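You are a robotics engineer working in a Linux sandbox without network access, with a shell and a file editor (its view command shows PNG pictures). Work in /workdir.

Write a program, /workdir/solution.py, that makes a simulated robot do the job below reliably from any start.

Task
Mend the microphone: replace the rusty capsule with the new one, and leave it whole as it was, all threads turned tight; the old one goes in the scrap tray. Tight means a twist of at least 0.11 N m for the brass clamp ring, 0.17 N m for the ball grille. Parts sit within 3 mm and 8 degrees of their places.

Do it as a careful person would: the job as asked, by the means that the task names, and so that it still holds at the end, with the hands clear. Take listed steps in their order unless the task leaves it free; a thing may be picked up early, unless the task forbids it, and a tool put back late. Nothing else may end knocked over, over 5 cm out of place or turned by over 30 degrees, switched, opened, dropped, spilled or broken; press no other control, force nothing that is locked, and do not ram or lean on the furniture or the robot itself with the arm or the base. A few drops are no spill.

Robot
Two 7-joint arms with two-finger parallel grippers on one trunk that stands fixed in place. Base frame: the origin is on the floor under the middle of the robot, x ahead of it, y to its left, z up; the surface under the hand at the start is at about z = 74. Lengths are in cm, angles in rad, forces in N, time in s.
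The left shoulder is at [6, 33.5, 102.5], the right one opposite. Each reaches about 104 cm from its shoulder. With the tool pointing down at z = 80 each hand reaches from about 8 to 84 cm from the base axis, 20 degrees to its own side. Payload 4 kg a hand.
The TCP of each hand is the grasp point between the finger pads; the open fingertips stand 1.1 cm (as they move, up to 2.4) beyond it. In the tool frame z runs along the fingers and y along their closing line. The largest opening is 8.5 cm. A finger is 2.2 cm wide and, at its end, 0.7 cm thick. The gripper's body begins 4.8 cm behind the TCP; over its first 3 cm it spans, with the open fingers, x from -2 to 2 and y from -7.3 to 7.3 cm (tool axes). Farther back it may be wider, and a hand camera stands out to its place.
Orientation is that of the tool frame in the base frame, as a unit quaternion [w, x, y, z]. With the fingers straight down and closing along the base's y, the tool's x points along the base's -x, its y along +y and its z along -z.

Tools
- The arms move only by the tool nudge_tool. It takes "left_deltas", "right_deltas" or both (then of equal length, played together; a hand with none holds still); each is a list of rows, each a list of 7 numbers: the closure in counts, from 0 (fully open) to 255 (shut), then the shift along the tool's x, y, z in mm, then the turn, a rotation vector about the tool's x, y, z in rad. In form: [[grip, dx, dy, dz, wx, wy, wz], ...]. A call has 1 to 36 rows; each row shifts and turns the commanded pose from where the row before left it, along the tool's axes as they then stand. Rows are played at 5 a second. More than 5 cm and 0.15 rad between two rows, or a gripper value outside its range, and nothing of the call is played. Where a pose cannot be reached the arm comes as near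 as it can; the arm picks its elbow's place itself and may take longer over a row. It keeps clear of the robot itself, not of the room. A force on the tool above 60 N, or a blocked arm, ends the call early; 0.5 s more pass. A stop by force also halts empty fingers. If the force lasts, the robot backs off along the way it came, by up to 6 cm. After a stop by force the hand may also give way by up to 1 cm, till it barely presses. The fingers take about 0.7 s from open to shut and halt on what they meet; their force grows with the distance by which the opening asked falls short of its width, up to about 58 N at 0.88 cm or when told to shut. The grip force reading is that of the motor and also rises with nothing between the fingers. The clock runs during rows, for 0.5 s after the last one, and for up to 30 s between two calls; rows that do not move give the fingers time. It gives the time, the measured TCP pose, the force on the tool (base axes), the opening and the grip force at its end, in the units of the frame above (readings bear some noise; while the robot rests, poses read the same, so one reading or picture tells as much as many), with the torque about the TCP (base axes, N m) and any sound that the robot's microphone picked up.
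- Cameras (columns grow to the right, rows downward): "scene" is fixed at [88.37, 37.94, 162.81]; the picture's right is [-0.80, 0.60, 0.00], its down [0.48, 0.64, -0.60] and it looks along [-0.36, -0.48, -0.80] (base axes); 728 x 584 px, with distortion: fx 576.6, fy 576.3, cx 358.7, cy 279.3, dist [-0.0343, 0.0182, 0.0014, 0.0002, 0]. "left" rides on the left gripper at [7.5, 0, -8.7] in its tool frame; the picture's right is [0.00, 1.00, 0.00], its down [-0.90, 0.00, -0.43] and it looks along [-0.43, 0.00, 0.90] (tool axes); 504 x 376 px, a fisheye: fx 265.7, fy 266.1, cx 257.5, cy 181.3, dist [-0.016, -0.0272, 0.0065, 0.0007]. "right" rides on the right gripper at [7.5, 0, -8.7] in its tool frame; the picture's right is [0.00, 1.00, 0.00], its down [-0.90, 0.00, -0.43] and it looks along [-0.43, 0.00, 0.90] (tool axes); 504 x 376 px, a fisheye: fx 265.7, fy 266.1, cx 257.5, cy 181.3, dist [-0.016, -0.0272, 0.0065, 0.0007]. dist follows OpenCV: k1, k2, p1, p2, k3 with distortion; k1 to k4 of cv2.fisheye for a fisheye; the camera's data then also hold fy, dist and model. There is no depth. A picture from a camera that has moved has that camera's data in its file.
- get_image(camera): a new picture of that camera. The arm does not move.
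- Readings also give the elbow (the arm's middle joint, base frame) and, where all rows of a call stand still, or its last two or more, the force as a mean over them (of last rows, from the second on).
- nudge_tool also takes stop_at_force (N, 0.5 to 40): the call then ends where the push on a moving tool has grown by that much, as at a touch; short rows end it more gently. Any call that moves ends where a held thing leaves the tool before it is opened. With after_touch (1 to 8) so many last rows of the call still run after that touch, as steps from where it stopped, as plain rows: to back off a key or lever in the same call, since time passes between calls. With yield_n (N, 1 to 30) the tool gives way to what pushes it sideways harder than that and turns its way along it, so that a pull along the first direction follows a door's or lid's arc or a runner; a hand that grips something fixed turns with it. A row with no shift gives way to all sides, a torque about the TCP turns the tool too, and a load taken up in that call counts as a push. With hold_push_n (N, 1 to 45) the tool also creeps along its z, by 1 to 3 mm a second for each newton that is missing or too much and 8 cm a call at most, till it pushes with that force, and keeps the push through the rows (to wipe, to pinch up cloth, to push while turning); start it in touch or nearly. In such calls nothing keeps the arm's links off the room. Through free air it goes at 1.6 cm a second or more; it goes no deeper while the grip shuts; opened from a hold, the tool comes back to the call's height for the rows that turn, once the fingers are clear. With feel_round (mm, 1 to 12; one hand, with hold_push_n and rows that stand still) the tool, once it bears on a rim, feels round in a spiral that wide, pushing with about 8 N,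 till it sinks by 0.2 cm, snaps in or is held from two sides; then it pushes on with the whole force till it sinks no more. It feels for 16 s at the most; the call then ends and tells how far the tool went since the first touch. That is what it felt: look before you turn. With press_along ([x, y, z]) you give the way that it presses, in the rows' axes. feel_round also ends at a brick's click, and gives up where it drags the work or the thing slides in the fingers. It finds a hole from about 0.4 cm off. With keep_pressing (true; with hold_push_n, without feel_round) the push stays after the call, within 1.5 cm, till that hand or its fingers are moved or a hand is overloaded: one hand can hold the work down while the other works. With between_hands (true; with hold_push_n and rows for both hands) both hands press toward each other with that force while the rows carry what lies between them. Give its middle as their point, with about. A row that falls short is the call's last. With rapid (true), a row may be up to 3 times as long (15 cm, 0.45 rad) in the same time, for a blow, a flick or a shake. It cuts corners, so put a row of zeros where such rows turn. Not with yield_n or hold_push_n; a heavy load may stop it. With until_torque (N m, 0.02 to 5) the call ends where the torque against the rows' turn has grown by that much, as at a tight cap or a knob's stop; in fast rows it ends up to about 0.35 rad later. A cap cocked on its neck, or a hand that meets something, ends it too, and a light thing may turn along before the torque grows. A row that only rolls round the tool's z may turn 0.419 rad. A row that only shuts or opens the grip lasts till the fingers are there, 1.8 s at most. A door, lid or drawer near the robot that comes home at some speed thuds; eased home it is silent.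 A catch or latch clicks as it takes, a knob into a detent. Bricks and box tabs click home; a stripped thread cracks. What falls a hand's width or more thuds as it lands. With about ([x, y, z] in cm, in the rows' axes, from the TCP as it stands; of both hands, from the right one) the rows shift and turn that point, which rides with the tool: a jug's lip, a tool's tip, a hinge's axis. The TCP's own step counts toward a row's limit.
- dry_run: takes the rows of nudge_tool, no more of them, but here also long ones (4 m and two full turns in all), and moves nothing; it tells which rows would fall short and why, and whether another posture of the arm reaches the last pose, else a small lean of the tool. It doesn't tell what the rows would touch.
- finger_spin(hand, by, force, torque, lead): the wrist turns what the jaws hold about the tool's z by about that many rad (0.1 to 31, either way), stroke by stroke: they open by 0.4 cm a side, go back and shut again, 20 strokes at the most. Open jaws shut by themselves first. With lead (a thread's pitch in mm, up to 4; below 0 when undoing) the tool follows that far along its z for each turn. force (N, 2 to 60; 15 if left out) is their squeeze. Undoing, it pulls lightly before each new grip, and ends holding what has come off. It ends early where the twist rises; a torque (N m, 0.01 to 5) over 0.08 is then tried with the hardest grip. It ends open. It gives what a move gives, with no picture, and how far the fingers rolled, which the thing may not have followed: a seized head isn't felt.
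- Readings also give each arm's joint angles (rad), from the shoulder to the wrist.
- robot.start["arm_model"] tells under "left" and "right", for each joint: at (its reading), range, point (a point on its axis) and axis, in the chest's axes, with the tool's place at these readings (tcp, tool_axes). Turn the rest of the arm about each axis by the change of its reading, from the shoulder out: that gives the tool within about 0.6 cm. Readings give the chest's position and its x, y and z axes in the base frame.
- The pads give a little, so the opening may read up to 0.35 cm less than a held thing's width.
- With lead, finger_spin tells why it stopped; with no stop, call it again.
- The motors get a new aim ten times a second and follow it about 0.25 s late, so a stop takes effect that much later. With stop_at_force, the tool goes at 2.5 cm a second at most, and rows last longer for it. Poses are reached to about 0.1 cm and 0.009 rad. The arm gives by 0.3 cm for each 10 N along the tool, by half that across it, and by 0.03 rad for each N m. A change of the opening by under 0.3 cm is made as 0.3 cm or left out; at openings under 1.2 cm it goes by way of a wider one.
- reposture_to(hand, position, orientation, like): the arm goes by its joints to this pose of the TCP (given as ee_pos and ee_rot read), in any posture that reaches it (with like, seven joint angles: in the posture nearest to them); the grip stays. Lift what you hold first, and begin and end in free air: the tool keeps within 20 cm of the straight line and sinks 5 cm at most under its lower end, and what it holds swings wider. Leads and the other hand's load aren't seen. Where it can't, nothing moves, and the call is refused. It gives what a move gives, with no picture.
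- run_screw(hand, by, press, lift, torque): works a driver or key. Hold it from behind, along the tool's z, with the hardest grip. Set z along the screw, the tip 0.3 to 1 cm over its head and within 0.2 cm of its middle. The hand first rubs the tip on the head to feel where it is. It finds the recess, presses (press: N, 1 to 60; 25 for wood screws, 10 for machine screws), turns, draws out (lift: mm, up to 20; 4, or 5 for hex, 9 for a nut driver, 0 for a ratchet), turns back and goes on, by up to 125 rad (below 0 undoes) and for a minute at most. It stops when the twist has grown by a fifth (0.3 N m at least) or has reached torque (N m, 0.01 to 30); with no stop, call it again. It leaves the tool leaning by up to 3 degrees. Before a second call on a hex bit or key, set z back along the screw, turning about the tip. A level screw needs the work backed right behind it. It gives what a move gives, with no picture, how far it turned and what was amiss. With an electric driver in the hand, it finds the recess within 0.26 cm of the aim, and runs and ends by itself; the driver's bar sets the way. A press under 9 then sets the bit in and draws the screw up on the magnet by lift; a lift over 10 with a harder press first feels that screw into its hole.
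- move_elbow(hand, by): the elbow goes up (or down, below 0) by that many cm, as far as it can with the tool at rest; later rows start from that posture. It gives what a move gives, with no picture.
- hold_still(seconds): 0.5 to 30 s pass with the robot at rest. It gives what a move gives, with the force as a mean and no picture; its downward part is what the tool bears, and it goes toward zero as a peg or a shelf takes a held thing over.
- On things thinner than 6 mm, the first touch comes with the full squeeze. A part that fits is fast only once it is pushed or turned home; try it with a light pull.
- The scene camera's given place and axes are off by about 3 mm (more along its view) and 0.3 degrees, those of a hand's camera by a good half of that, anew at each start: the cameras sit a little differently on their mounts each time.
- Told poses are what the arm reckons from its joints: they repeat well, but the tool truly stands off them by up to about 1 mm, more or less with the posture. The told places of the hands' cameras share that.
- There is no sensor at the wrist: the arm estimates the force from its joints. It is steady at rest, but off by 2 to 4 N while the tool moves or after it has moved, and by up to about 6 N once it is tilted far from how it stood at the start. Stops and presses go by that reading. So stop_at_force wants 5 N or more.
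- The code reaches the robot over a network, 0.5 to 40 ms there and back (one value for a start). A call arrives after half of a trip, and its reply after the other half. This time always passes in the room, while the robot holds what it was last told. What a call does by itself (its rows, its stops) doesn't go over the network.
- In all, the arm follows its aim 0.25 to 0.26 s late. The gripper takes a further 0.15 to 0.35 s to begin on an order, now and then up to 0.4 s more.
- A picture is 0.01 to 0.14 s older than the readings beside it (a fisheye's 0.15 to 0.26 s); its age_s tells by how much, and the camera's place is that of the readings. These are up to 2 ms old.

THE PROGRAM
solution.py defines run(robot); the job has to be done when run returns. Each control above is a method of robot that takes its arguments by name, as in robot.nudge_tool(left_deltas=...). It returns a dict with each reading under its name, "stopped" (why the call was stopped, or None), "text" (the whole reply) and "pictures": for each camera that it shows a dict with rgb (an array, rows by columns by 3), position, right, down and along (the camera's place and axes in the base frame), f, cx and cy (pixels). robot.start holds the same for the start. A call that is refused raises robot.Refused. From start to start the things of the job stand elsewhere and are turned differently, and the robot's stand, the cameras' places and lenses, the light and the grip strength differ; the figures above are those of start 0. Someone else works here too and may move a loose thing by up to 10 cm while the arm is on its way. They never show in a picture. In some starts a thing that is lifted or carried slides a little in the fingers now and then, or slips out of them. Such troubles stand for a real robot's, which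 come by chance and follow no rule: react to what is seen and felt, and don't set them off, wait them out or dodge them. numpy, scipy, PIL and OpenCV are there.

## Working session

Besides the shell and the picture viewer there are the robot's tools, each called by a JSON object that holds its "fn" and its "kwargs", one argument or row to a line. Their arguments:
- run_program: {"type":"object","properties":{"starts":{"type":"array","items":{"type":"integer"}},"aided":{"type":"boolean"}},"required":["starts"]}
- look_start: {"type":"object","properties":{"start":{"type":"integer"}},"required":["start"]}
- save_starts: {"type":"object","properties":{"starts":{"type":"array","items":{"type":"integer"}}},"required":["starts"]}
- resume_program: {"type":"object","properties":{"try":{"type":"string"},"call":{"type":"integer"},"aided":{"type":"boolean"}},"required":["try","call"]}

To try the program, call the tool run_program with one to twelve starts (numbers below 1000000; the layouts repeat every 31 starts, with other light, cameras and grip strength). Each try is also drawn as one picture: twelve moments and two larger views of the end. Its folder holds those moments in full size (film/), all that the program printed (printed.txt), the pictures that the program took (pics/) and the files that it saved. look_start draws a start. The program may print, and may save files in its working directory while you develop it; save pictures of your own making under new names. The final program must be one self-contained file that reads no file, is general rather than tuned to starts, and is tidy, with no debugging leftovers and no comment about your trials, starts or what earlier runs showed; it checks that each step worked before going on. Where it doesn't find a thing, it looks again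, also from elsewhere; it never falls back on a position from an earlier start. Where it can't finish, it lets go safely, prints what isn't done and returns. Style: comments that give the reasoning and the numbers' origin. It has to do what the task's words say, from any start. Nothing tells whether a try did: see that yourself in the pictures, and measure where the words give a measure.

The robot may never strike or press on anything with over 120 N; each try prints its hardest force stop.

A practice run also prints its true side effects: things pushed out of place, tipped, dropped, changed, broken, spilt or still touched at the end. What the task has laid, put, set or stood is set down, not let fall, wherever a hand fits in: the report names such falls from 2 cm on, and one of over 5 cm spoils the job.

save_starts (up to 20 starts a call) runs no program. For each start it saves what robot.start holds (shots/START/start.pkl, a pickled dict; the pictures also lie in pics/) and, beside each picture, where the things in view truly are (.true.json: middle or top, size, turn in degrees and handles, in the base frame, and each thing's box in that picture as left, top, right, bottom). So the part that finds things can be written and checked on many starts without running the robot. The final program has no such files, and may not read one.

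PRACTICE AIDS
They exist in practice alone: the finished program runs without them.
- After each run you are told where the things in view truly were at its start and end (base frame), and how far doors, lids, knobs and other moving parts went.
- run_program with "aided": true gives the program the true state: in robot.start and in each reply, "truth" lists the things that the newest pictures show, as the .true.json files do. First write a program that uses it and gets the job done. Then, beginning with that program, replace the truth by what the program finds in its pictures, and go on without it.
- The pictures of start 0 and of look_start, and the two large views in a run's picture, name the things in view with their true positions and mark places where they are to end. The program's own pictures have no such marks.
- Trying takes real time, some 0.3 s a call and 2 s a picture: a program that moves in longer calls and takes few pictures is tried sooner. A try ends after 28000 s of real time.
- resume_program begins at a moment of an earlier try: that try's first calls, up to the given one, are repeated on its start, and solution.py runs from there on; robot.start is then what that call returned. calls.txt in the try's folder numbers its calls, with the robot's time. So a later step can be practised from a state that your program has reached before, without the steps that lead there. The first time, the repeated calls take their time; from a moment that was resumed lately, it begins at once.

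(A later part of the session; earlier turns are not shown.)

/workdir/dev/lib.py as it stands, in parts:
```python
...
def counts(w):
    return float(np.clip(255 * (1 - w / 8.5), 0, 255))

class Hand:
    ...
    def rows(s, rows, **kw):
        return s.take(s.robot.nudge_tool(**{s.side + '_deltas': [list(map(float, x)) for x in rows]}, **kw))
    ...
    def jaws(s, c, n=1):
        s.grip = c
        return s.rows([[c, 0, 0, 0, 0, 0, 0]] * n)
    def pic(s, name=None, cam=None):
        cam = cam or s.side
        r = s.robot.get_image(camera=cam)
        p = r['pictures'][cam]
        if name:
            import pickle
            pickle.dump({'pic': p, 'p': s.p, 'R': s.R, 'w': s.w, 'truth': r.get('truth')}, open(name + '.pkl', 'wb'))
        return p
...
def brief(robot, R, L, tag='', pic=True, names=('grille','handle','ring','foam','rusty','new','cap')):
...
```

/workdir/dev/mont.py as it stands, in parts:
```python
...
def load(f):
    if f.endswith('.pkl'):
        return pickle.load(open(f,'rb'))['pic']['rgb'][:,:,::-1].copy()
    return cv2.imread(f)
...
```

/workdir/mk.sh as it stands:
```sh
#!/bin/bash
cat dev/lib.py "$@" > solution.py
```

{"fn": "resume_program", "kwargs": {
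  "try": "013_start0",
  "call": 289,
  "aided": true
}}

```text
start 0: the program ran to its end; ended at 396 s after 97 calls; force stops 0; side effects: mr handle is still touched; mr ring is still touched; picture: runs/014_start0/film.png
truly, at the start (base frame, cm): new capsule middle [55.9, -19.2, 76.7], turned 54.0 degrees; ball grille middle [59.0, -4.0, 89.7], turned 90.0 degrees; scrap tray top [57.3, 21.6, 74.4], turned 82.0 degrees; microphone leaflet middle [33.9, -12.4, 87.3], turned 89.0 degrees; microphone handle middle [59.0, -4.0, 82.0], turned 90.0 degrees; scrap tray middle [57.3, 21.6, 75.2], turned 82.0 degrees
truly, at the end (base frame, cm): black pop filter middle [68.9, -24.0, 75.4], turned 100.0 degrees; new capsule middle [59.0, -4.1, 89.3], turned 32.0 degrees; brass clamp ring middle [59.0, -4.1, 88.3], turned -137.0 degrees; ball grille middle [70.1, -14.1, 76.9], turned -148.0 degrees; rusty capsule middle [55.0, -32.0, 75.8], turned 99.0 degrees; microphone handle middle [59.0, -4.1, 82.0], turned 75.0 degrees; service stand middle [59.0, -4.0, 76.8], turned 90.0 degrees; capsule block middle [55.9, -19.2, 74.9], turned 54.0 degrees; microphone leaflet middle [33.9, -12.4, 87.3], turned 89.0 degrees; scrap tray middle [57.3, 21.6, 75.2], turned 82.0 degrees
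4 89.92] yaw=-2.03 f=[-0.8  0.3 -0.5] tz=0.84 w=3.12 ff=57.6 |L f=[ 3.  -0.7  1.2] tz=-0.76  [ring [59.0, -4.1, 88.3] y-138 t0] [handle [59.0, -4.1, 82.0] y74 t0]
0.34/-0.45 0.68/-0.83 turn t=377 p=[58.96 -4.08 90.  ] yaw=-2.44 f=[-3.   0.6 -1.2] tz=0.68 w=3.08 ff=57.5 |L f=[ 4.  -1.1  1.5] tz=-0.83  [ring [59.0, -4.1, 88.4] y-138 t0] [handle [59.0, -4.1, 82.1] y74 t0]
0.59/-0.57 turn t=378 p=[58.98 -4.08 89.98] yaw=-2.66 f=[0.7 2.4 1.7] tz=0.59 w=3.17 ff=57.6 |L f=[ 2.1 -1.   0.5] tz=-0.57  [ring [58.9, -4.2, 88.4] y-138 t1] [handle [59.0, -4.1, 82.0] y74 t1]
0.10/-0.28 0.76/-1.03 turn t=379 p=[59.06 -4.09 89.95] yaw=-3.06 f=[-1.7  2.3 -1.9] tz=0.76 w=3.12 ff=57.7 |L f=[ 3.6 -0.6  0.4] tz=-1.03  [ring [58.9, -4.1, 88.3] y-139 t1] [handle [59.0, -4.1, 82.0] y74 t1]
0.18/-0.35 turn t=380 p=[59.04 -4.09 90.  ] yaw=3.01 f=[1.7 1.  1.7] tz=0.18 w=3.12 ff=57.8 |L f=[ 1.  -1.3  2.8] tz=-0.35  [ring [59.0, -4.1, 88.4] y-138 t1] [handle [59.0, -4.1, 82.1] y74 t1]
0.64/-0.62 turn t=381 p=[58.98 -4.1  90.  ] yaw=2.81 f=[-0.5  2.   0.6] tz=0.64 w=3.04 ff=57.6 |L f=[ 1.3 -0.7  2.1] tz=-0.62  [ring [58.9, -4.1, 88.4] y-138 t1] [handle [59.0, -4.0, 82.0] y74 t1]
0.72/-0.68 turn t=381 p=[59.06 -4.12 90.  ] yaw=2.60 f=[-0.7 -0.4 -0.3] tz=0.72 w=3.17 ff=57.5 |L f=[ 2.1 -1.   0. ] tz=-0.68  [ring [59.0, -4.1, 88.4] y-138 t0] [handle [59.0, -4.0, 82.0] y74 t0]
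0.14/-0.12 0.73/-1.05 turn t=383 p=[59.01 -4.13 89.99] yaw=2.20 f=[ 0.6 -0.1 -0.7] tz=0.73 w=3.12 ff=57.4 |L f=[ 1.8 -0.8  0.1] tz=-1.05  [ring [59.0, -4.1, 88.3] y-139 t0] [handle [59.0, -4.0, 82.0] y73 t0]
0.37/-0.49 0.32/-0.51 0.63/-0.77 turn t=386 p=[58.97 -4.12 89.96] yaw=1.58 f=[-1.8  1.7 -1.1] tz=0.63 w=3.17 ff=57.8 |L f=[ 2.6 -0.5 -0.8] tz=-0.77  [ring [59.0, -4.0, 88.3] y-138 t0] [handle [59.0, -4.0, 82.0] y74 t0]
0.21/-0.38 turn t=386 p=[59.   -4.02 89.96] yaw=1.36 f=[-3.3  1.7 -1.1] tz=0.21 w=3.12 ff=57.6 |L f=[ 2.6 -1.4  0.5] tz=-0.38  [ring [59.1, -4.1, 88.3] y-138 t0] [handle [59.0, -4.0, 82.0] y75 t0]
0.75/-1.04 turn t=387 p=[58.88 -4.07 89.96] yaw=1.17 f=[-1.9  0.4  1.5] tz=0.75 w=3.08 ff=57.6 |L f=[ 4.6 -0.8 -0.5] tz=-1.04  [ring [59.0, -4.0, 88.3] y-139 t0] [handle [59.0, -4.0, 82.0] y73 t0]
0.42/-0.45 turn t=388 p=[59.   -4.08 89.93] yaw=0.95 f=[-3.2  1.   0.9] tz=0.42 w=3.17 ff=57.6 |L f=[ 3.1 -1.1  0.3] tz=-0.45  [ring [59.1, -4.1, 88.3] y-138 t0] [handle [59.0, -4.0, 82.0] y74 t0]
grip t=396 p=[58.99 -4.08 89.97] yaw=-0.01 f=[-0.3  1.8  0.6] tz=-0.01 w=3.17 ff=57.9 |L f=[ 1.3 -2.  -0.1] tz=-0.16
```

```bash
cd /workdir && D=$(ls -d runs/*|tail -1); tail -1 $D/calls.txt; head -c 4500 $D/printed.txt | sed 's/|L f=\[[^]]*\]//; s/\[handle \[[^]]*\]/[h/'
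```

```text
386 395.8 s nudge_tool
turn t=318 p=[59.02 -4.03 90.31] yaw=0.95 f=[-1.5  2.3  5.1] tz=0.05 w=3.04 ff=36.1  tz=-0.23  [ring [59.0, -4.1, 88.4] y-66 t0] [h y91 t0]
grip t=326 p=[58.99 -4.06 90.1 ] yaw=-0.00 f=[ 1.   1.3 -0.5] tz=0.18 w=3.12 ff=36.5  tz=-0.22 
turn t=331 p=[58.99 -4.02 89.97] yaw=0.95 f=[-0.9  2.6  2.2] tz=-0.06 w=3.08 ff=34.4  tz=-0.19  [ring [59.0, -4.1, 88.4] y-7 t0] [h y91 t0]
grip t=339 p=[59.01 -4.06 89.99] yaw=0.00 f=[0.  2.5 0.2] tz=0.09 w=3.12 ff=37.1  tz=-0.27 
0.05/-0.27 0.01/-0.39 0.09/-0.35 0.01/-0.33 turn t=342 p=[59.01 -4.06 89.97] yaw=-0.83 f=[-0.4  3.2  2.7] tz=0.01 w=3.12 ff=37.5  tz=-0.33  [ring [59.0, -4.1, 88.3] y-54 t0] [h y91 t0]
0.21/-0.34 -0.02/-0.31 -0.02/-0.27 0.02/-0.25 turn t=344 p=[58.98 -4.05 89.95] yaw=-1.64 f=[-0.3  1.1  1. ] tz=0.02 w=3.12 ff=37.4  tz=-0.25  [ring [59.0, -4.1, 88.3] y-101 t0] [h y91 t0]
0.18/-0.49 0.22/-0.35 0.48/-0.53 turn t=347 p=[58.95 -4.08 89.94] yaw=-2.24 f=[-2.9  0.   1.5] tz=0.48 w=3.12 ff=37.0  tz=-0.53  [ring [59.1, -4.0, 88.3] y-122 t0] [h y90 t0]
0.19/-0.47 turn t=347 p=[58.98 -4.04 89.93] yaw=-2.46 f=[-2.1  2.7 -1.4] tz=0.19 w=3.17 ff=38.9  tz=-0.47  [ring [59.0, -4.1, 88.3] y-121 t0] [h y91 t0]
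0.36/-0.51 0.28/-0.57 0.12/-0.30 0.48/-0.68 turn t=351 p=[59.01 -4.09 89.92] yaw=3.01 f=[ 1.7  2.1 -0.6] tz=0.48 w=3.12 ff=36.7  tz=-0.68  [ring [58.9, -4.1, 88.3] y-122 t0] [h y90 t0]
0.29/-0.46 0.25/-0.45 0.43/-0.68 turn t=353 p=[59.04 -4.08 89.89] yaw=2.39 f=[-0.6  1.9  1.3] tz=0.43 w=3.17 ff=38.6  tz=-0.68  [ring [59.0, -4.0, 88.3] y-122 t0] [h y90 t0]
0.21/-0.24 turn t=354 p=[59.02 -4.08 89.88] yaw=2.18 f=[ 0.3  2.  -1.1] tz=0.21 w=3.12 ff=37.5  tz=-0.24  [ring [59.0, -4.0, 88.3] y-121 t0] [h y91 t0]
0.66/-0.86 turn t=354 p=[59.02 -4.19 89.88] yaw=1.99 f=[-0.1  0.1  1.6] tz=0.66 w=3.08 ff=36.4  tz=-0.86  [ring [59.0, -4.0, 88.3] y-122 t0] [h y90 t0]
0.31/-0.67 0.12/-0.34 0.44/-0.62 turn t=357 p=[58.96 -4.1  89.96] yaw=1.38 f=[-0.9  1.2 -0.1] tz=0.44 w=3.12 ff=38.2  tz=-0.62  [ring [59.0, -4.0, 88.3] y-122 t0] [h y90 t0]
0.19/-0.18 0.53/-0.79 turn t=359 p=[58.89 -4.07 89.98] yaw=0.96 f=[-2.6  0.3  0.4] tz=0.53 w=3.08 ff=35.1  tz=-0.79  [ring [59.0, -4.0, 88.3] y-122 t0] [h y90 t0]
grip t=367 p=[59.02 -4.04 89.93] yaw=-0.00 f=[0.4 2.3 0.6] tz=0.06 w=3.04 ff=57.5  tz=-0.28 
0.41/-0.55 turn t=368 p=[58.98 -4.01 89.92] yaw=-0.20 f=[-0.6  3.8  1.1] tz=0.41 w=3.08 ff=57.7  tz=-0.55  [ring [59.0, -4.1, 88.3] y-130 t0] [h y82 t0]
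0.73/-1.05 turn t=369 p=[59.02 -4.15 89.94] yaw=-0.39 f=[-0.2  2.5 -0.3] tz=0.73 w=3.08 ff=57.7  tz=-1.05  [ring [58.9, -4.1, 88.3] y-138 t1] [h y74 t1]
0.49/-0.65 turn t=370 p=[59.05 -4.15 89.92] yaw=-0.61 f=[0.1 1.  1.1] tz=0.49 w=3.17 ff=57.6  tz=-0.65  [ring [58.9, -4.1, 88.3] y-137 t0] [h y75 t0]
0.44/-0.58 turn t=370 p=[59.03 -4.13 89.91] yaw=-0.81 f=[ 0.3 -0.2  0.6] tz=0.44 w=3.04 ff=57.4  tz=-0.58  [ring [59.0, -4.1, 88.3] y-137 t0] [h y75 t0]
0.60/-0.75 turn t=371 p=[58.99 -4.14 89.89] yaw=-1.01 f=[ 0.2 -0.1 -1. ] tz=0.6 w=3.17 ff=58.0  tz=-0.75  [ring [58.9, -4.1, 88.3] y-138 t0] [h y74 t0]
0.21/-0.37 0.81/-0.96 turn t=373 p=[58.92 -4.15 89.93] yaw=-1.42 f=[-1.4  0.4  2.5] tz=0.81 w=3.08 ff=57.8  tz=-0.96  [ring [58.9, -4.1, 88.4] y-138 t0] [h y74 t0]
0.57/-0.60 turn t=374 p=[58.96 -4.18 89.94] yaw=-1.63 f=[-0.2  1.   0.5] tz=0.57 w=3.17 ff=57.6  tz=-0.6  [ring [59.0, -4.1, 88.4] y-138 t0] [h y74 t0]
0.37/-0.32 0.84/-0.76 turn t=375 p=[58.97 -4.04 89.92] yaw=-2.03 f=[-0.8  0.3 -0.5] tz=0.84 w=3.12 ff=57.6  tz=-0.76  [ring [59.0, -4.1, 88.3] y-138 t0] [h y74 t0]
0.34/-0.45 0.68/-0.83 turn t=377 p
```

```bash
cd /workdir; grep spin runs/006_start0/calls.txt; cat > dev/e3.py <<'EOF'
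def run(robot):
    R = Hand(robot, 'right'); L = Hand(robot, 'left'); L.grip = 255; R.grip = counts(6.2)
    N = ('grille','handle')
    L.pic('l0')
    R.rows([[R.grip,0,0,0,0,0,0.41]]*6); R.jaws(counts(4.6)); brief(robot,R,L,'grip', names=N)
    for i in range(3):
        R.rows([[R.grip,0,0,-1,0,0,0]]*2); brief(robot,R,L,'pull', names=N)
    R.rows([[R.grip,0,0,1,0,0,0]]*6)
    for i in range(4):
        R.rows([[R.grip,0,0,0,0,0,-0.1]]*2); brief(robot,R,L,'ccw', names=N)
    for i in range(4):
        R.rows([[R.grip,0,0,0,0,0,0.2]]*2); brief(robot,R,L,'cw', names=N)
    for i in range(2):
        R.rows([[R.grip,0,0,-1,0,0,0]]*2); brief(robot,R,L,'pull', names=N)
EOF
./mk.sh dev/e3.py
```

```text
13 85.2 s finger_spin
15 100.7 s finger_spin
18 140.2 s finger_spin
21 204.9 s finger_spin
24 292.1 s finger_spin
```

{"fn": "resume_program", "kwargs": {
  "try": "006_start0",
  "call": 18,
  "aided": true
}}

```text
start 0: the program ran to its end; ended at 157 s after 31 calls; force stops 0; side effects: mr handle is still touched; mr grille is still touched; picture: runs/015_start0/film.png
truly, at the start (base frame, cm): new capsule middle [55.9, -19.2, 76.7], turned 54.0 degrees; ball grille middle [59.0, -4.0, 89.7], turned 90.0 degrees; scrap tray top [57.3, 21.6, 74.4], turned 82.0 degrees; microphone leaflet middle [33.9, -12.4, 87.3], turned 89.0 degrees; microphone handle middle [59.0, -4.0, 82.0], turned 90.0 degrees; scrap tray middle [57.3, 21.6, 75.2], turned 82.0 degrees
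truly, at the end (base frame, cm): new capsule middle [55.9, -19.2, 76.7], turned 54.0 degrees; ball grille middle [59.0, -4.0, 90.1], turned -71.0 degrees; microphone handle middle [59.0, -4.0, 82.2], turned 103.0 degrees; service stand middle [59.0, -4.0, 76.8], turned 90.0 degrees; capsule block middle [55.9, -19.2, 74.9], turned 54.0 degrees; microphone leaflet middle [33.9, -12.4, 87.3], turned 89.0 degrees; scrap tray middle [57.3, 21.6, 75.2], turned 82.0 degrees
=30.8 |L f=[1.5 1.2 2.8] tz=-0.27  [grille [58.9, -4.1, 89.9] y2 t0] [handle [59.0, -4.0, 82.0] y90 t0]
pull t=145 p=[58.89 -4.04 90.75] yaw=-2.43 f=[-0.1  2.   0.3] tz=0.09 w=5.24 ff=31.0 |L f=[2.  0.6 2.7] tz=-0.35  [grille [58.9, -4.1, 90.1] y2 t0] [handle [59.0, -4.0, 82.0] y90 t0]
pull t=146 p=[58.89 -4.   91.02] yaw=-2.43 f=[-0.1  1.5 -1. ] tz=0.06 w=5.24 ff=31.9 |L f=[2.3 0.9 2.7] tz=-0.36  [grille [58.9, -4.0, 90.3] y2 t0] [handle [59.0, -4.0, 82.0] y90 t0]
pull t=146 p=[58.91 -4.02 91.25] yaw=-2.43 f=[1.  1.3 0. ] tz=0.06 w=5.24 ff=31.1 |L f=[2.5 0.8 2.7] tz=-0.35  [grille [58.9, -4.0, 90.6] y2 t0] [handle [59.0, -4.0, 82.0] y90 t0]
ccw t=149 p=[58.86 -4.11 90.59] yaw=-2.24 f=[1.6 0.  0. ] tz=-0.16 w=5.21 ff=31.0 |L f=[1.1 0.1 1.9] tz=0.03  [grille [59.0, -4.0, 89.9] y6 t0] [handle [59.0, -4.0, 82.0] y92 t0]
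ccw t=150 p=[58.87 -4.08 90.58] yaw=-2.03 f=[-0.9  0.3 -0.3] tz=-0.06 w=5.16 ff=26.0 |L f=[ 2.8 -0.3  3.1] tz=-0.31  [grille [59.0, -4.0, 89.9] y6 t0] [handle [59.0, -4.0, 82.0] y91 t0]
ccw t=151 p=[58.89 -4.04 90.55] yaw=-1.84 f=[1.1 1.2 0.1] tz=-0.39 w=5.12 ff=25.8 |L f=[ 1.3 -1.3  1. ] tz=0.11  [grille [59.0, -3.9, 89.9] y13 t0] [handle [59.0, -4.0, 82.0] y99 t0]
ccw t=152 p=[58.86 -4.08 90.54] yaw=-1.65 f=[ 3.2  1.8 -0.1] tz=-0.7 w=5.21 ff=29.8 |L f=[-0.6 -0.6  2.1] tz=0.53  [grille [58.9, -3.9, 90.0] y19 t1] [handle [59.0, -3.9, 82.0] y105 t1]
cw t=153 p=[58.82 -4.06 90.57] yaw=-2.03 f=[ 0.1  0.4 -2.4] tz=0.1 w=5.21 ff=29.0 |L f=[1.6 0.1 1.7] tz=-0.2  [grille [59.0, -3.9, 90.0] y-3 t1] [handle [59.0, -3.9, 82.0] y103 t1]
cw t=154 p=[58.78 -4.03 90.56] yaw=-2.43 f=[-2.6  1.3 -0.9] tz=0.07 w=5.21 ff=30.2 |L f=[ 2.9 -1.3  2.9] tz=-0.15  [grille [59.0, -3.9, 90.0] y-26 t0] [handle [59.0, -4.0, 82.0] y103 t0]
cw t=155 p=[58.8  -4.   90.56] yaw=-2.83 f=[-3.3  0.6 -1.7] tz=0.12 w=5.21 ff=29.5 |L f=[ 4.4 -1.2  2.2] tz=-0.33  [grille [59.1, -3.9, 90.0] y-48 t0] [handle [59.0, -4.0, 82.0] y103 t0]
cw t=156 p=[58.79 -3.91 90.52] yaw=3.05 f=[-2.7 -0.2 -0.6] tz=0.19 w=5.21 ff=30.0 |L f=[ 4.2 -1.9  2.4] tz=-0.3  [grille [59.1, -4.0, 89.9] y-71 t0] [handle [59.0, -4.0, 82.0] y103 t0]
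pull t=156 p=[58.77 -3.92 90.59] yaw=3.05 f=[-1.3  1.2 -1.3] tz=0.16 w=5.21 ff=29.5 |L f=[ 4.2 -2.2  2.4] tz=-0.32  [grille [59.0, -4.0, 90.0] y-71 t0] [handle [59.0, -4.0, 82.1] y103 t0]
pull t=157 p=[58.73 -3.97 90.75] yaw=3.05 f=[-2.5  2.4 -5.5] tz=0.03 w=5.21 ff=28.8 |L f=[ 4.2 -2.3  4.3] tz=-0.25  [grille [59.0, -4.0, 90.1] y-71 t0] [handle [59.0, -4.0, 82.2] y103 t0]
```

```bash
cd /workdir; D=$(ls -d runs/*|tail -1); head -3 $D/printed.txt
```

```text
grip t=144 p=[58.88 -4.07 90.6 ] yaw=-2.43 f=[1.4 1.9 1.2] tz=0.05 w=5.24 ff=30.8 |L f=[1.5 1.2 2.8] tz=-0.27  [grille [58.9, -4.1, 89.9] y2 t0] [handle [59.0, -4.0, 82.0] y90 t0]
pull t=145 p=[58.89 -4.04 90.75] yaw=-2.43 f=[-0.1  2.   0.3] tz=0.09 w=5.24 ff=31.0 |L f=[2.  0.6 2.7] tz=-0.35  [grille [58.9, -4.1, 90.1] y2 t0] [handle [59.0, -4.0, 82.0] y90 t0]
pull t=146 p=[58.89 -4.   91.02] yaw=-2.43 f=[-0.1  1.5 -1. ] tz=0.06 w=5.24 ff=31.9 |L f=[2.3 0.9 2.7] tz=-0.36  [grille [58.9, -4.0, 90.3] y2 t0] [handle [59.0, -4.0, 82.0] y90 t0]
```

```bash
cd /workdir
cat > dev/cam.py <<'EOF'
import numpy as np, cv2, pickle
def project(pic, P):
    d = np.asarray(P, float) - pic['position']
    x, y, z = d @ pic['right'], d @ pic['down'], d @ pic['along']
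    k = pic['dist']
    if pic['model'] == 'fisheye':
        r = np.hypot(x, y) + 1e-9; t = np.arctan2(r, z); t2 = t * t
        s = t * (1 + t2 * (k[0] + t2 * (k[1] + t2 * (k[2] + t2 * k[3])))) / r
        a, b = x * s, y * s
    else:
        x, y = x / z, y / z; r2 = x * x + y * y
        s = 1 + r2 * (k[0] + r2 * (k[1] + r2 * k[4]))
        a = x * s + 2 * k[2] * x * y + k[3] * (r2 + 2 * x * x); b = y * s + k[2] * (r2 + 2 * y * y) + 2 * k[3] * x * y
    return np.stack([pic['f'] * a + pic['cx'], pic['fy'] * b + pic['cy']], -1)
EOF
python3 - <<'EOF'
import sys; sys.path.insert(0,'dev')
from cam import *
out=[]
for f in ['004_start0/l1','008_start0/la','009_start0/l1','010_start0/l0','012_start0/l0']:
    pic=pickle.load(open(f'runs/{f}.pkl','rb'))['pic']
    s=50
    X,Z=np.meshgrid(np.arange(62,56,-1/s),np.arange(93.5,84,-1/s))
    uv=project(pic,np.stack([X,X*0-4,Z],-1)).astype('f4')
    im=cv2.remap(pic['rgb'][:,:,::-1].copy(),uv[...,0],uv[...,1],cv2.INTER_CUBIC)
    for z in range(85,94): cv2.line(im,(0,int((93.5-z)*s)),(300,int((93.5-z)*s)),(0,0,255),1); cv2.putText(im,str(z),(0,int((93.5-z)*s)),0,.4,(0,255,255))
    for x in range(1,6): cv2.line(im,(x*s,0),(x*s,500),(0,0,255),1)
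    out.append(im)
cv2.imwrite('v/a.png',np.hstack(out))
EOF
```

```text
(no output)
```

View /workdir/v/a.png

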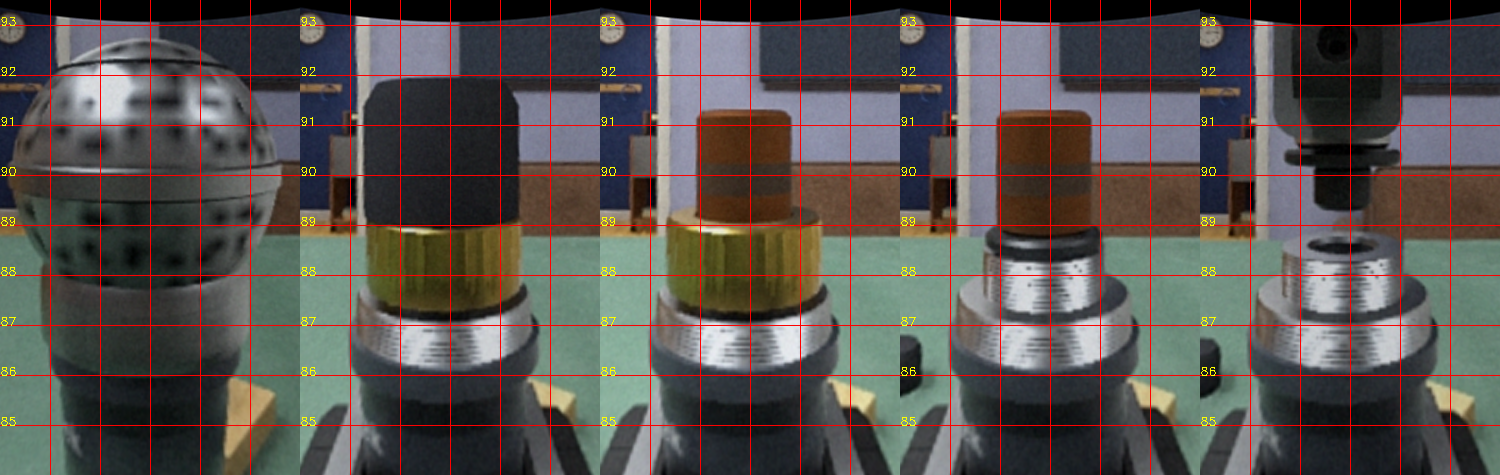

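```bash
cd /workdir && mkdir -p src && cat > src/a_head.py <<'EOF'
"""Replace the capsule of a vocal microphone that stands in a service stand.

The handle sits loose in its stand, so the left hand holds it from the side while the right hand
works from above: grille, pop filter and clamp ring come off and are parked on the table, the rusty
capsule goes to the scrap tray, the new one is pushed home, and the parts go back in reverse order.
Lengths are in cm and in the base frame, angles in rad, forces in N, twists in N m.
"""
from collections import namedtuple

import cv2
import numpy as np
from scipy.spatial.transform import Rotation

TABLE = 74.0

# A round part: its outline as (radius, height over its foot), the height of its foot when it sits
# on the microphone, and the width and height (of the TCP over the foot) at which it is gripped.
# The fingertips reach 2.4 cm beyond the TCP, so these heights keep them 0.2 to 0.3 cm above what
# lies under the part (for the capsule: above its flange).
Part = namedtuple("Part", "name outline seat width hold")
BALL = [(2.5 * np.cos(a), 3.25 + 2.5 * np.sin(a)) for a in np.radians([-45, -25, 25, 45, 65, 85])]
GRILLE = Part("ball grille", [(2.03, 0), (2.05, 1.3), (2.56, 3.0), (2.56, 3.5)] + BALL, 86.8, 5.12, 3.3)
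FILTER = Part("pop filter", [(1.6, 0), (1.6, 2.3), (1.35, 2.75)], 89.0, 3.17, 2.75)
RING = Part("clamp ring", [(1.55, 0), (1.55, 1.3), (1.45, 1.4)], 87.6, 3.1, 2.6)
CAPSULE = Part("capsule", [(0.58, 0), (1.17, 0.9), (1.17, 1.2), (0.98, 3.5), (0.9, 3.6)], 87.5, 1.95, 3.85)

STAND = [(6.0, 0), (6.0, 1.4), (5.8, 1.6)]  # the stand's foot plate
NECK = [(1.88, 86.2), (1.88, 86.8), (1.72, 87.5), (1.2, 88.4)]  # the bare top of the handle
BLOCK = (6.0, 6.0, 1.8)  # the wooden block that holds the new capsule, its stub sunk by 0.9 cm
TRAY = (13.0, 9.0, 2.5)  # outer size; its floor is 0.4 cm thick


def rot(vector):
    return Rotation.from_rotvec(vector).as_matrix()


def rotvec(matrix):
    return Rotation.from_matrix(matrix).as_rotvec()


def at(xy, z):
    return np.array([xy[0], xy[1], z], float)


def unit(v):
    return v / np.linalg.norm(v)


def turned(outline, z):
    """Points on a solid of revolution that stands at height z on the vertical through the origin."""
    a = np.linspace(0, 2 * np.pi, 48, endpoint=False)
    return np.vstack([np.c_[r * np.cos(a), r * np.sin(a), 0 * a + z + h] for r, h in outline])


def box(size):
    return np.array([[x * size[0], y * size[1], TABLE + h] for x in (-0.5, 0.5) for y in (-0.5, 0.5)
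                     for h in (0, size[2])])


EOF
cat > src/b_view.py <<'EOF'
# ---------------------------------------------------------------------------------------- seeing

CELL = 0.25  # side of a cell in the plans of the table
PLAN = np.stack(np.meshgrid(np.arange(30, 100, CELL), np.arange(-65, 55, CELL), indexing="ij"), -1)


def disc(radius):
    n = int(radius / CELL)
    return (np.hypot(*np.mgrid[-n:n + 1, -n:n + 1]) <= radius / CELL).astype(np.float32)


def share(mask, outer, inner=0.0):
    """For each cell of a plan, the share of the disc or annulus round it that the mask covers."""
    whole, hole = disc(outer), disc(inner) * (inner > 0)
    total = [cv2.filter2D(mask.astype(np.float32), -1, k, borderType=cv2.BORDER_CONSTANT)
             for k in (whole, hole)]
    return (total[0] - total[1]) / (whole.sum() - hole.sum())


class View:
    """A picture with its camera. All things are told from the green table top by their colour."""

    def __init__(self, picture, shift=(0, 0, 0)):
        self.picture = picture
        self.eye = np.asarray(picture["position"], float) + shift
        self.axes = np.array([picture["right"], picture["down"], picture["along"]], float)
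        self.rgb = cv2.GaussianBlur(picture["rgb"].astype(np.float32), (0, 0), 0.6)
        # Ratios of the channels hold in shadow; the offset keeps the grain of black things small.
        log = np.log(cv2.GaussianBlur(self.rgb, (0, 0), 0.6) + 12)
        colour = np.dstack([log[..., 1] - log[..., 0], log[..., 1] - log[..., 2], log.mean(2)])
        seen = self.sample(colour, self.project(self.lift(PLAN[::4, ::4], TABLE))).reshape(-1, 3)
        green = seen[(seen[:, 0] > 0.12) & (seen[:, 1] > -0.05)]
        table = np.median(green, 0) if len(green) > 50 else np.array([0.3, 0.15, 4.9])
        # Each picture has its own cast and exposure, so all colours count from the table's.
        self.redder, self.yellower, self.lighter = np.moveaxis((colour - table) * [-1, 1, 1], 2, 0)
        self.table = (np.abs(self.redder) < 0.16) & (np.abs(self.yellower) < 0.14) & (self.lighter > -0.85)

    @staticmethod
    def lift(xy, z):
        return np.concatenate([xy, np.full(xy.shape[:-1] + (1,), z)], -1)

    @staticmethod
    def sample(image, pixels):
        pixels = pixels.astype(np.float32)
        return cv2.remap(image.astype(np.float32), pixels[..., 0], pixels[..., 1], cv2.INTER_LINEAR)

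    def project(self, points):
        x, y, z = np.moveaxis((points - self.eye) @ self.axes.T, -1, 0)
        k = self.picture["dist"]
        if self.picture["model"] == "fisheye":
            r = np.hypot(x, y) + 1e-9
            t = np.arctan2(r, z)
            s = t * np.polyval([k[3], k[2], k[1], k[0], 1], t * t) / r
            u, v, valid = x * s, y * s, t < 1.05  # beyond this angle the lens shows black
        else:
            valid = z > 1
            x, y = x / np.maximum(z, 1), y / np.maximum(z, 1)
            q = x * x + y * y
            s = np.polyval([k[4], k[1], k[0], 1], q)
            u = x * s + 2 * k[2] * x * y + k[3] * (q + 2 * x * x)
            v = y * s + k[2] * (q + 2 * y * y) + 2 * k[3] * x * y
        pixels = np.stack([self.picture["f"] * u + self.picture["cx"],
                           self.picture["fy"] * v + self.picture["cy"]], -1)
        return np.where(valid[..., None], pixels, -1e4)

    def plan(self, mask, z=TABLE):
        """The mask as it would look from straight above, if all it shows lay at height z."""
        return self.sample(mask, self.project(self.lift(PLAN, z)))

    def contour(self, points, count=72):
        """Evenly spaced points on the silhouette of a convex solid, with pixels and outward normals."""
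        rays = points - self.eye
        along = unit(rays.mean(0))
        across = unit(np.cross(self.axes[1], along))
        flat = np.c_[rays @ across, rays @ np.cross(along, across)] / (rays @ along)[:, None]
        hull = cv2.convexHull((1000 * flat).astype(np.float32), returnPoints=False).ravel()
        hull = np.r_[hull, hull[0]]
        way = np.r_[0, np.cumsum(np.linalg.norm(np.diff(flat[hull], axis=0), axis=1))]
        stops = (np.arange(count) + 0.5) / count * way[-1]
        rim, ahead, behind = (np.stack([np.interp((stops + d * way[-1]) % way[-1], way, c)
                                        for c in points[hull].T], -1) for d in (0, 0.004, -0.004))
        pixels = self.project(rim)
        normals = (self.project(ahead) - self.project(behind))[:, ::-1] * [1, -1]
        normals /= np.linalg.norm(normals, axis=1, keepdims=True) + 1e-9
        return rim, pixels, normals * np.sign(np.sum(normals * (pixels - pixels.mean(0))))

    def edges(self, pixels, normals, reach):
        """How far out along each normal a thing ends and the table begins; nan where it doesn't."""
        steps = np.arange(-reach - 4, reach + 4.1, 0.5)
        line = pixels[:, None] + steps[None, :, None] * normals[:, None]
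        rgb, table = self.sample(np.sqrt(self.rgb), line), self.sample(self.table, line)
        n = len(steps) - 16

        def part(values, first):
            return values[:, 8 + first:8 + first + n]

        slope = np.linalg.norm(part(rgb, 1) - part(rgb, -1), axis=2)
        outside = np.mean([part(table, i) for i in (4, 6, 8)], 0)
        inside = np.mean([part(table, -i) for i in (2, 4, 6)], 0)
        score = slope * (outside > 0.6) * (inside < 0.7)
        best = score.argmax(1)
        near = np.abs(np.arange(n) - best[:, None]) <= 2
        weight = near * slope ** 2 + 1e-9
        offset = (weight * steps[8:8 + n]).sum(1) / weight.sum(1)
        return np.where(score.max(1) > 0.3, offset, np.nan)

    def fit(self, solid, xy, yaw=None, reach=0.8):
        """Slide (and turn, if a yaw is given) a solid over the table till its silhouette lies on edges.

        Returns its place, its yaw, and the share of the silhouette that was found within a pixel.
        """
        pose = np.array([xy[0], xy[1], yaw or 0.0])
        free = 2 if yaw is None else 3
        for window in reach * np.array([1, 1, 0.6, 0.35, 0.2, 0.1, 0.1]):
            rim, pixels, normals = self.contour(solid @ rot([0, 0, pose[2]]).T + at(pose, 0))
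            moves = [np.array([1, 0, 0]), np.array([0, 1, 0]), np.cross([0, 0, 1], rim - at(pose, 0))]
            slopes = np.stack([np.sum((self.project(rim + 0.01 * m) - pixels) * normals, 1) / 0.01
                               for m in moves[:free]], 1)
            scale = self.picture["f"] / np.linalg.norm(rim.mean(0) - self.eye)
            span = max(2.0, np.ceil(window * scale))
            offset = self.edges(pixels, normals, span)
            found = np.isfinite(offset) & (np.abs(slopes).max(1) < 50 * scale)
            if found.sum() < 8:
                return pose[:2], pose[2], 0.0
            slopes, offset, step = slopes[found], offset[found], np.zeros(free)
            for width in (span, span / 2, span / 4, 0.7):  # ever less weight for stray edges
                weight = 1 / (1 + ((offset - slopes @ step) / max(width, 0.7)) ** 2)
                normal = slopes.T @ (weight[:, None] * slopes) + 0.01 * scale ** 2 * np.eye(free)
                step = np.linalg.solve(normal, slopes.T @ (weight * offset))
            pose[:free] += step
        return pose[:2], pose[2], np.sum(np.abs(offset - slopes @ step) < 1.0) / len(rim)

    def patches(self, mask, z, least, most):
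        """Middle, long side's yaw and area of each patch of a colour that lies on the table top."""
        plan = (self.plan(mask, z) > 0.5).astype(np.uint8)
        plan = cv2.morphologyEx(plan, cv2.MORPH_CLOSE, disc(0.75).astype(np.uint8))
        table = self.plan(self.table)
        found = []
        for outline in cv2.findContours(plan, cv2.RETR_EXTERNAL, cv2.CHAIN_APPROX_NONE)[0]:
            cells = PLAN[outline[:, 0, 1], outline[:, 0, 0]].astype(np.float32)
            middle, sides, degrees = cv2.minAreaRect(cells)
            area = cv2.contourArea(cv2.convexHull(cells))
            # The wooden floor and the red rug have such colours too, but no table round them.
            around = np.abs(np.linalg.norm(PLAN - middle, axis=2) - 0.5 * np.hypot(*sides) - 1.5) < 1
            if least < area < most and table[around].mean() > 0.3:
                found.append((np.array(middle), np.radians(degrees + 90 * (sides[0] < sides[1])), area))
        return sorted(found, key=lambda patch: -patch[2])

    def find_stand(self):
        dark = self.plan(self.lighter < -0.5, TABLE + 1.0) * (1 - self.plan(self.table, TABLE + 1.0))
        score = share(dark, 5.5) * share(self.plan(self.table), 9.0, 7.0)
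        if score.max() < 0.25:
            return None
        xy, _, quality = self.fit(turned(STAND, TABLE), PLAN[np.unravel_index(score.argmax(), score.shape)],
                                  reach=1.5)
        return xy if quality > 0.35 else None

    def find_box(self, mask, size, least):
        area = size[0] * size[1]
        fits = [self.fit(box(size), middle, yaw, reach=1.5)
                for middle, yaw, _ in self.patches(mask, TABLE + size[2] / 2, least * area, 2.2 * area)]
        best = max(fits, key=lambda fit: fit[2], default=(None, None, 0))
        return best[:2] if best[2] > 0.35 else None

    def find_tray(self):
        return self.find_box((self.redder > 0.8) & (self.yellower < 0.25), TRAY, 0.5)

    def find_block(self):
        wood = (self.redder > 0.3) & (self.redder < 0.9) & (self.yellower > 0.03) & (self.lighter > -0.45)
        return self.find_box(wood, BLOCK, 0.5)


EOF
cat > dev/t1.py <<'EOF'
import pickle,json,time
exec(open('src/a_head.py').read()+open('src/b_view.py').read())
for s in range(31):
    d=pickle.load(open(f'shots/{s}/start.pkl','rb'))
    T={}
    for c in ['scene','left','right']:
        for t in json.load(open(f'shots/{s}/pics/000_{c}.true.json'))['things']:
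            if 'centre' in t: T[t['name']]=t
    line=f'{s:2d}'
    for c in ['scene','right']:
        t0=time.time()
        v=View(d['pictures'][c])
        def e(x,n):
            if x is None: return '  none'
            if isinstance(x,tuple): x=x[0]
            return f"{np.linalg.norm(x-T[n]['centre'][:2]):6.2f}" if n in T else '     ?'
        line+=f" | {c} {e(v.find_stand(),'ball grille')} {e(v.find_block(),'new capsule')} {e(v.find_tray(),'scrap tray')}"
    print(line, f'{time.time()-t0:.2f}')
EOF
python3 dev/t1.py
```

```text
 0 | scene   0.11   0.22   0.16 | right   0.20   none   0.17 0.29
 1 | scene   1.69   1.88      ? | right   0.34   0.37      ? 0.25
 2 | scene   0.08   0.15      ? | right   0.52   none      ? 0.22
 3 | scene   0.42   0.34   0.41 | right   0.07   0.08   0.24 0.27
 4 | scene   0.42   none   0.55 | right   none   none   0.52 0.28
 5 | scene   0.68   0.74      ? | right   0.39   0.41      ? 0.28
 6 | scene   0.38   0.31   0.62 | right   0.21   none   0.34 0.25
 7 | scene   0.43   0.46   0.51 | right   none   none   0.68 0.25
 8 | scene   0.47   0.43   0.59 | right   0.30   none   0.51 0.27
 9 | scene   0.11   0.28      ? | right   0.08   0.09      ? 0.24
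10 | scene   0.20   0.20   0.31 | right   none   0.25   0.07 0.29
11 | scene   0.15   0.24   0.20 | right   none   none   0.25 0.22
12 | scene   0.87   0.95   0.91 | right   0.17   none   0.40 0.17
13 | scene   0.22   0.29   0.25 | right   0.11   none   0.49 0.15
14 | scene   0.90   0.90      ? | right   none   none      ? 0.20
15 | scene   0.07   0.10   0.13 | right   0.41   0.43   1.12 0.20
16 | scene   0.20   0.37   0.15 | right   0.16   none   0.09 0.20
17 | scene   0.50   0.72      ? | right   none   none      ? 0.32
18 | scene   0.49   0.43      ? | right   none   none      ? 0.27
19 | scene   0.65   0.79      ? | right   0.22   none      ? 0.14
20 | scene   0.37   0.31   0.62 | right   0.21   0.09   1.06 0.24
21 | scene   1.28   1.32   1.25 | right   none   0.02   0.47 0.23
22 | scene   0.40   0.46      ? | right   0.13   none      ? 0.23
23 | scene   0.49   0.54      ? | right   0.17   none      ? 0.21
24 | scene   0.19   0.27      ? | right   0.44   0.36      ? 0.27
25 | scene   0.26   0.34   0.16 | right   0.29   none   0.41 0.29
26 | scene   0.06   0.24   0.05 | right   none   none   0.17 0.28
27 | scene   0.64   0.60   0.62 | right   0.04   none   0.44 0.25
28 | scene   0.75   0.80   0.74 | right   0.12   none   none 0.19
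29 | scene   0.55   0.89   0.48 | right   0.25   none   0.35 0.23
30 | scene   0.49   0.54      ? | right   0.22  84.99      ? 0.27
```

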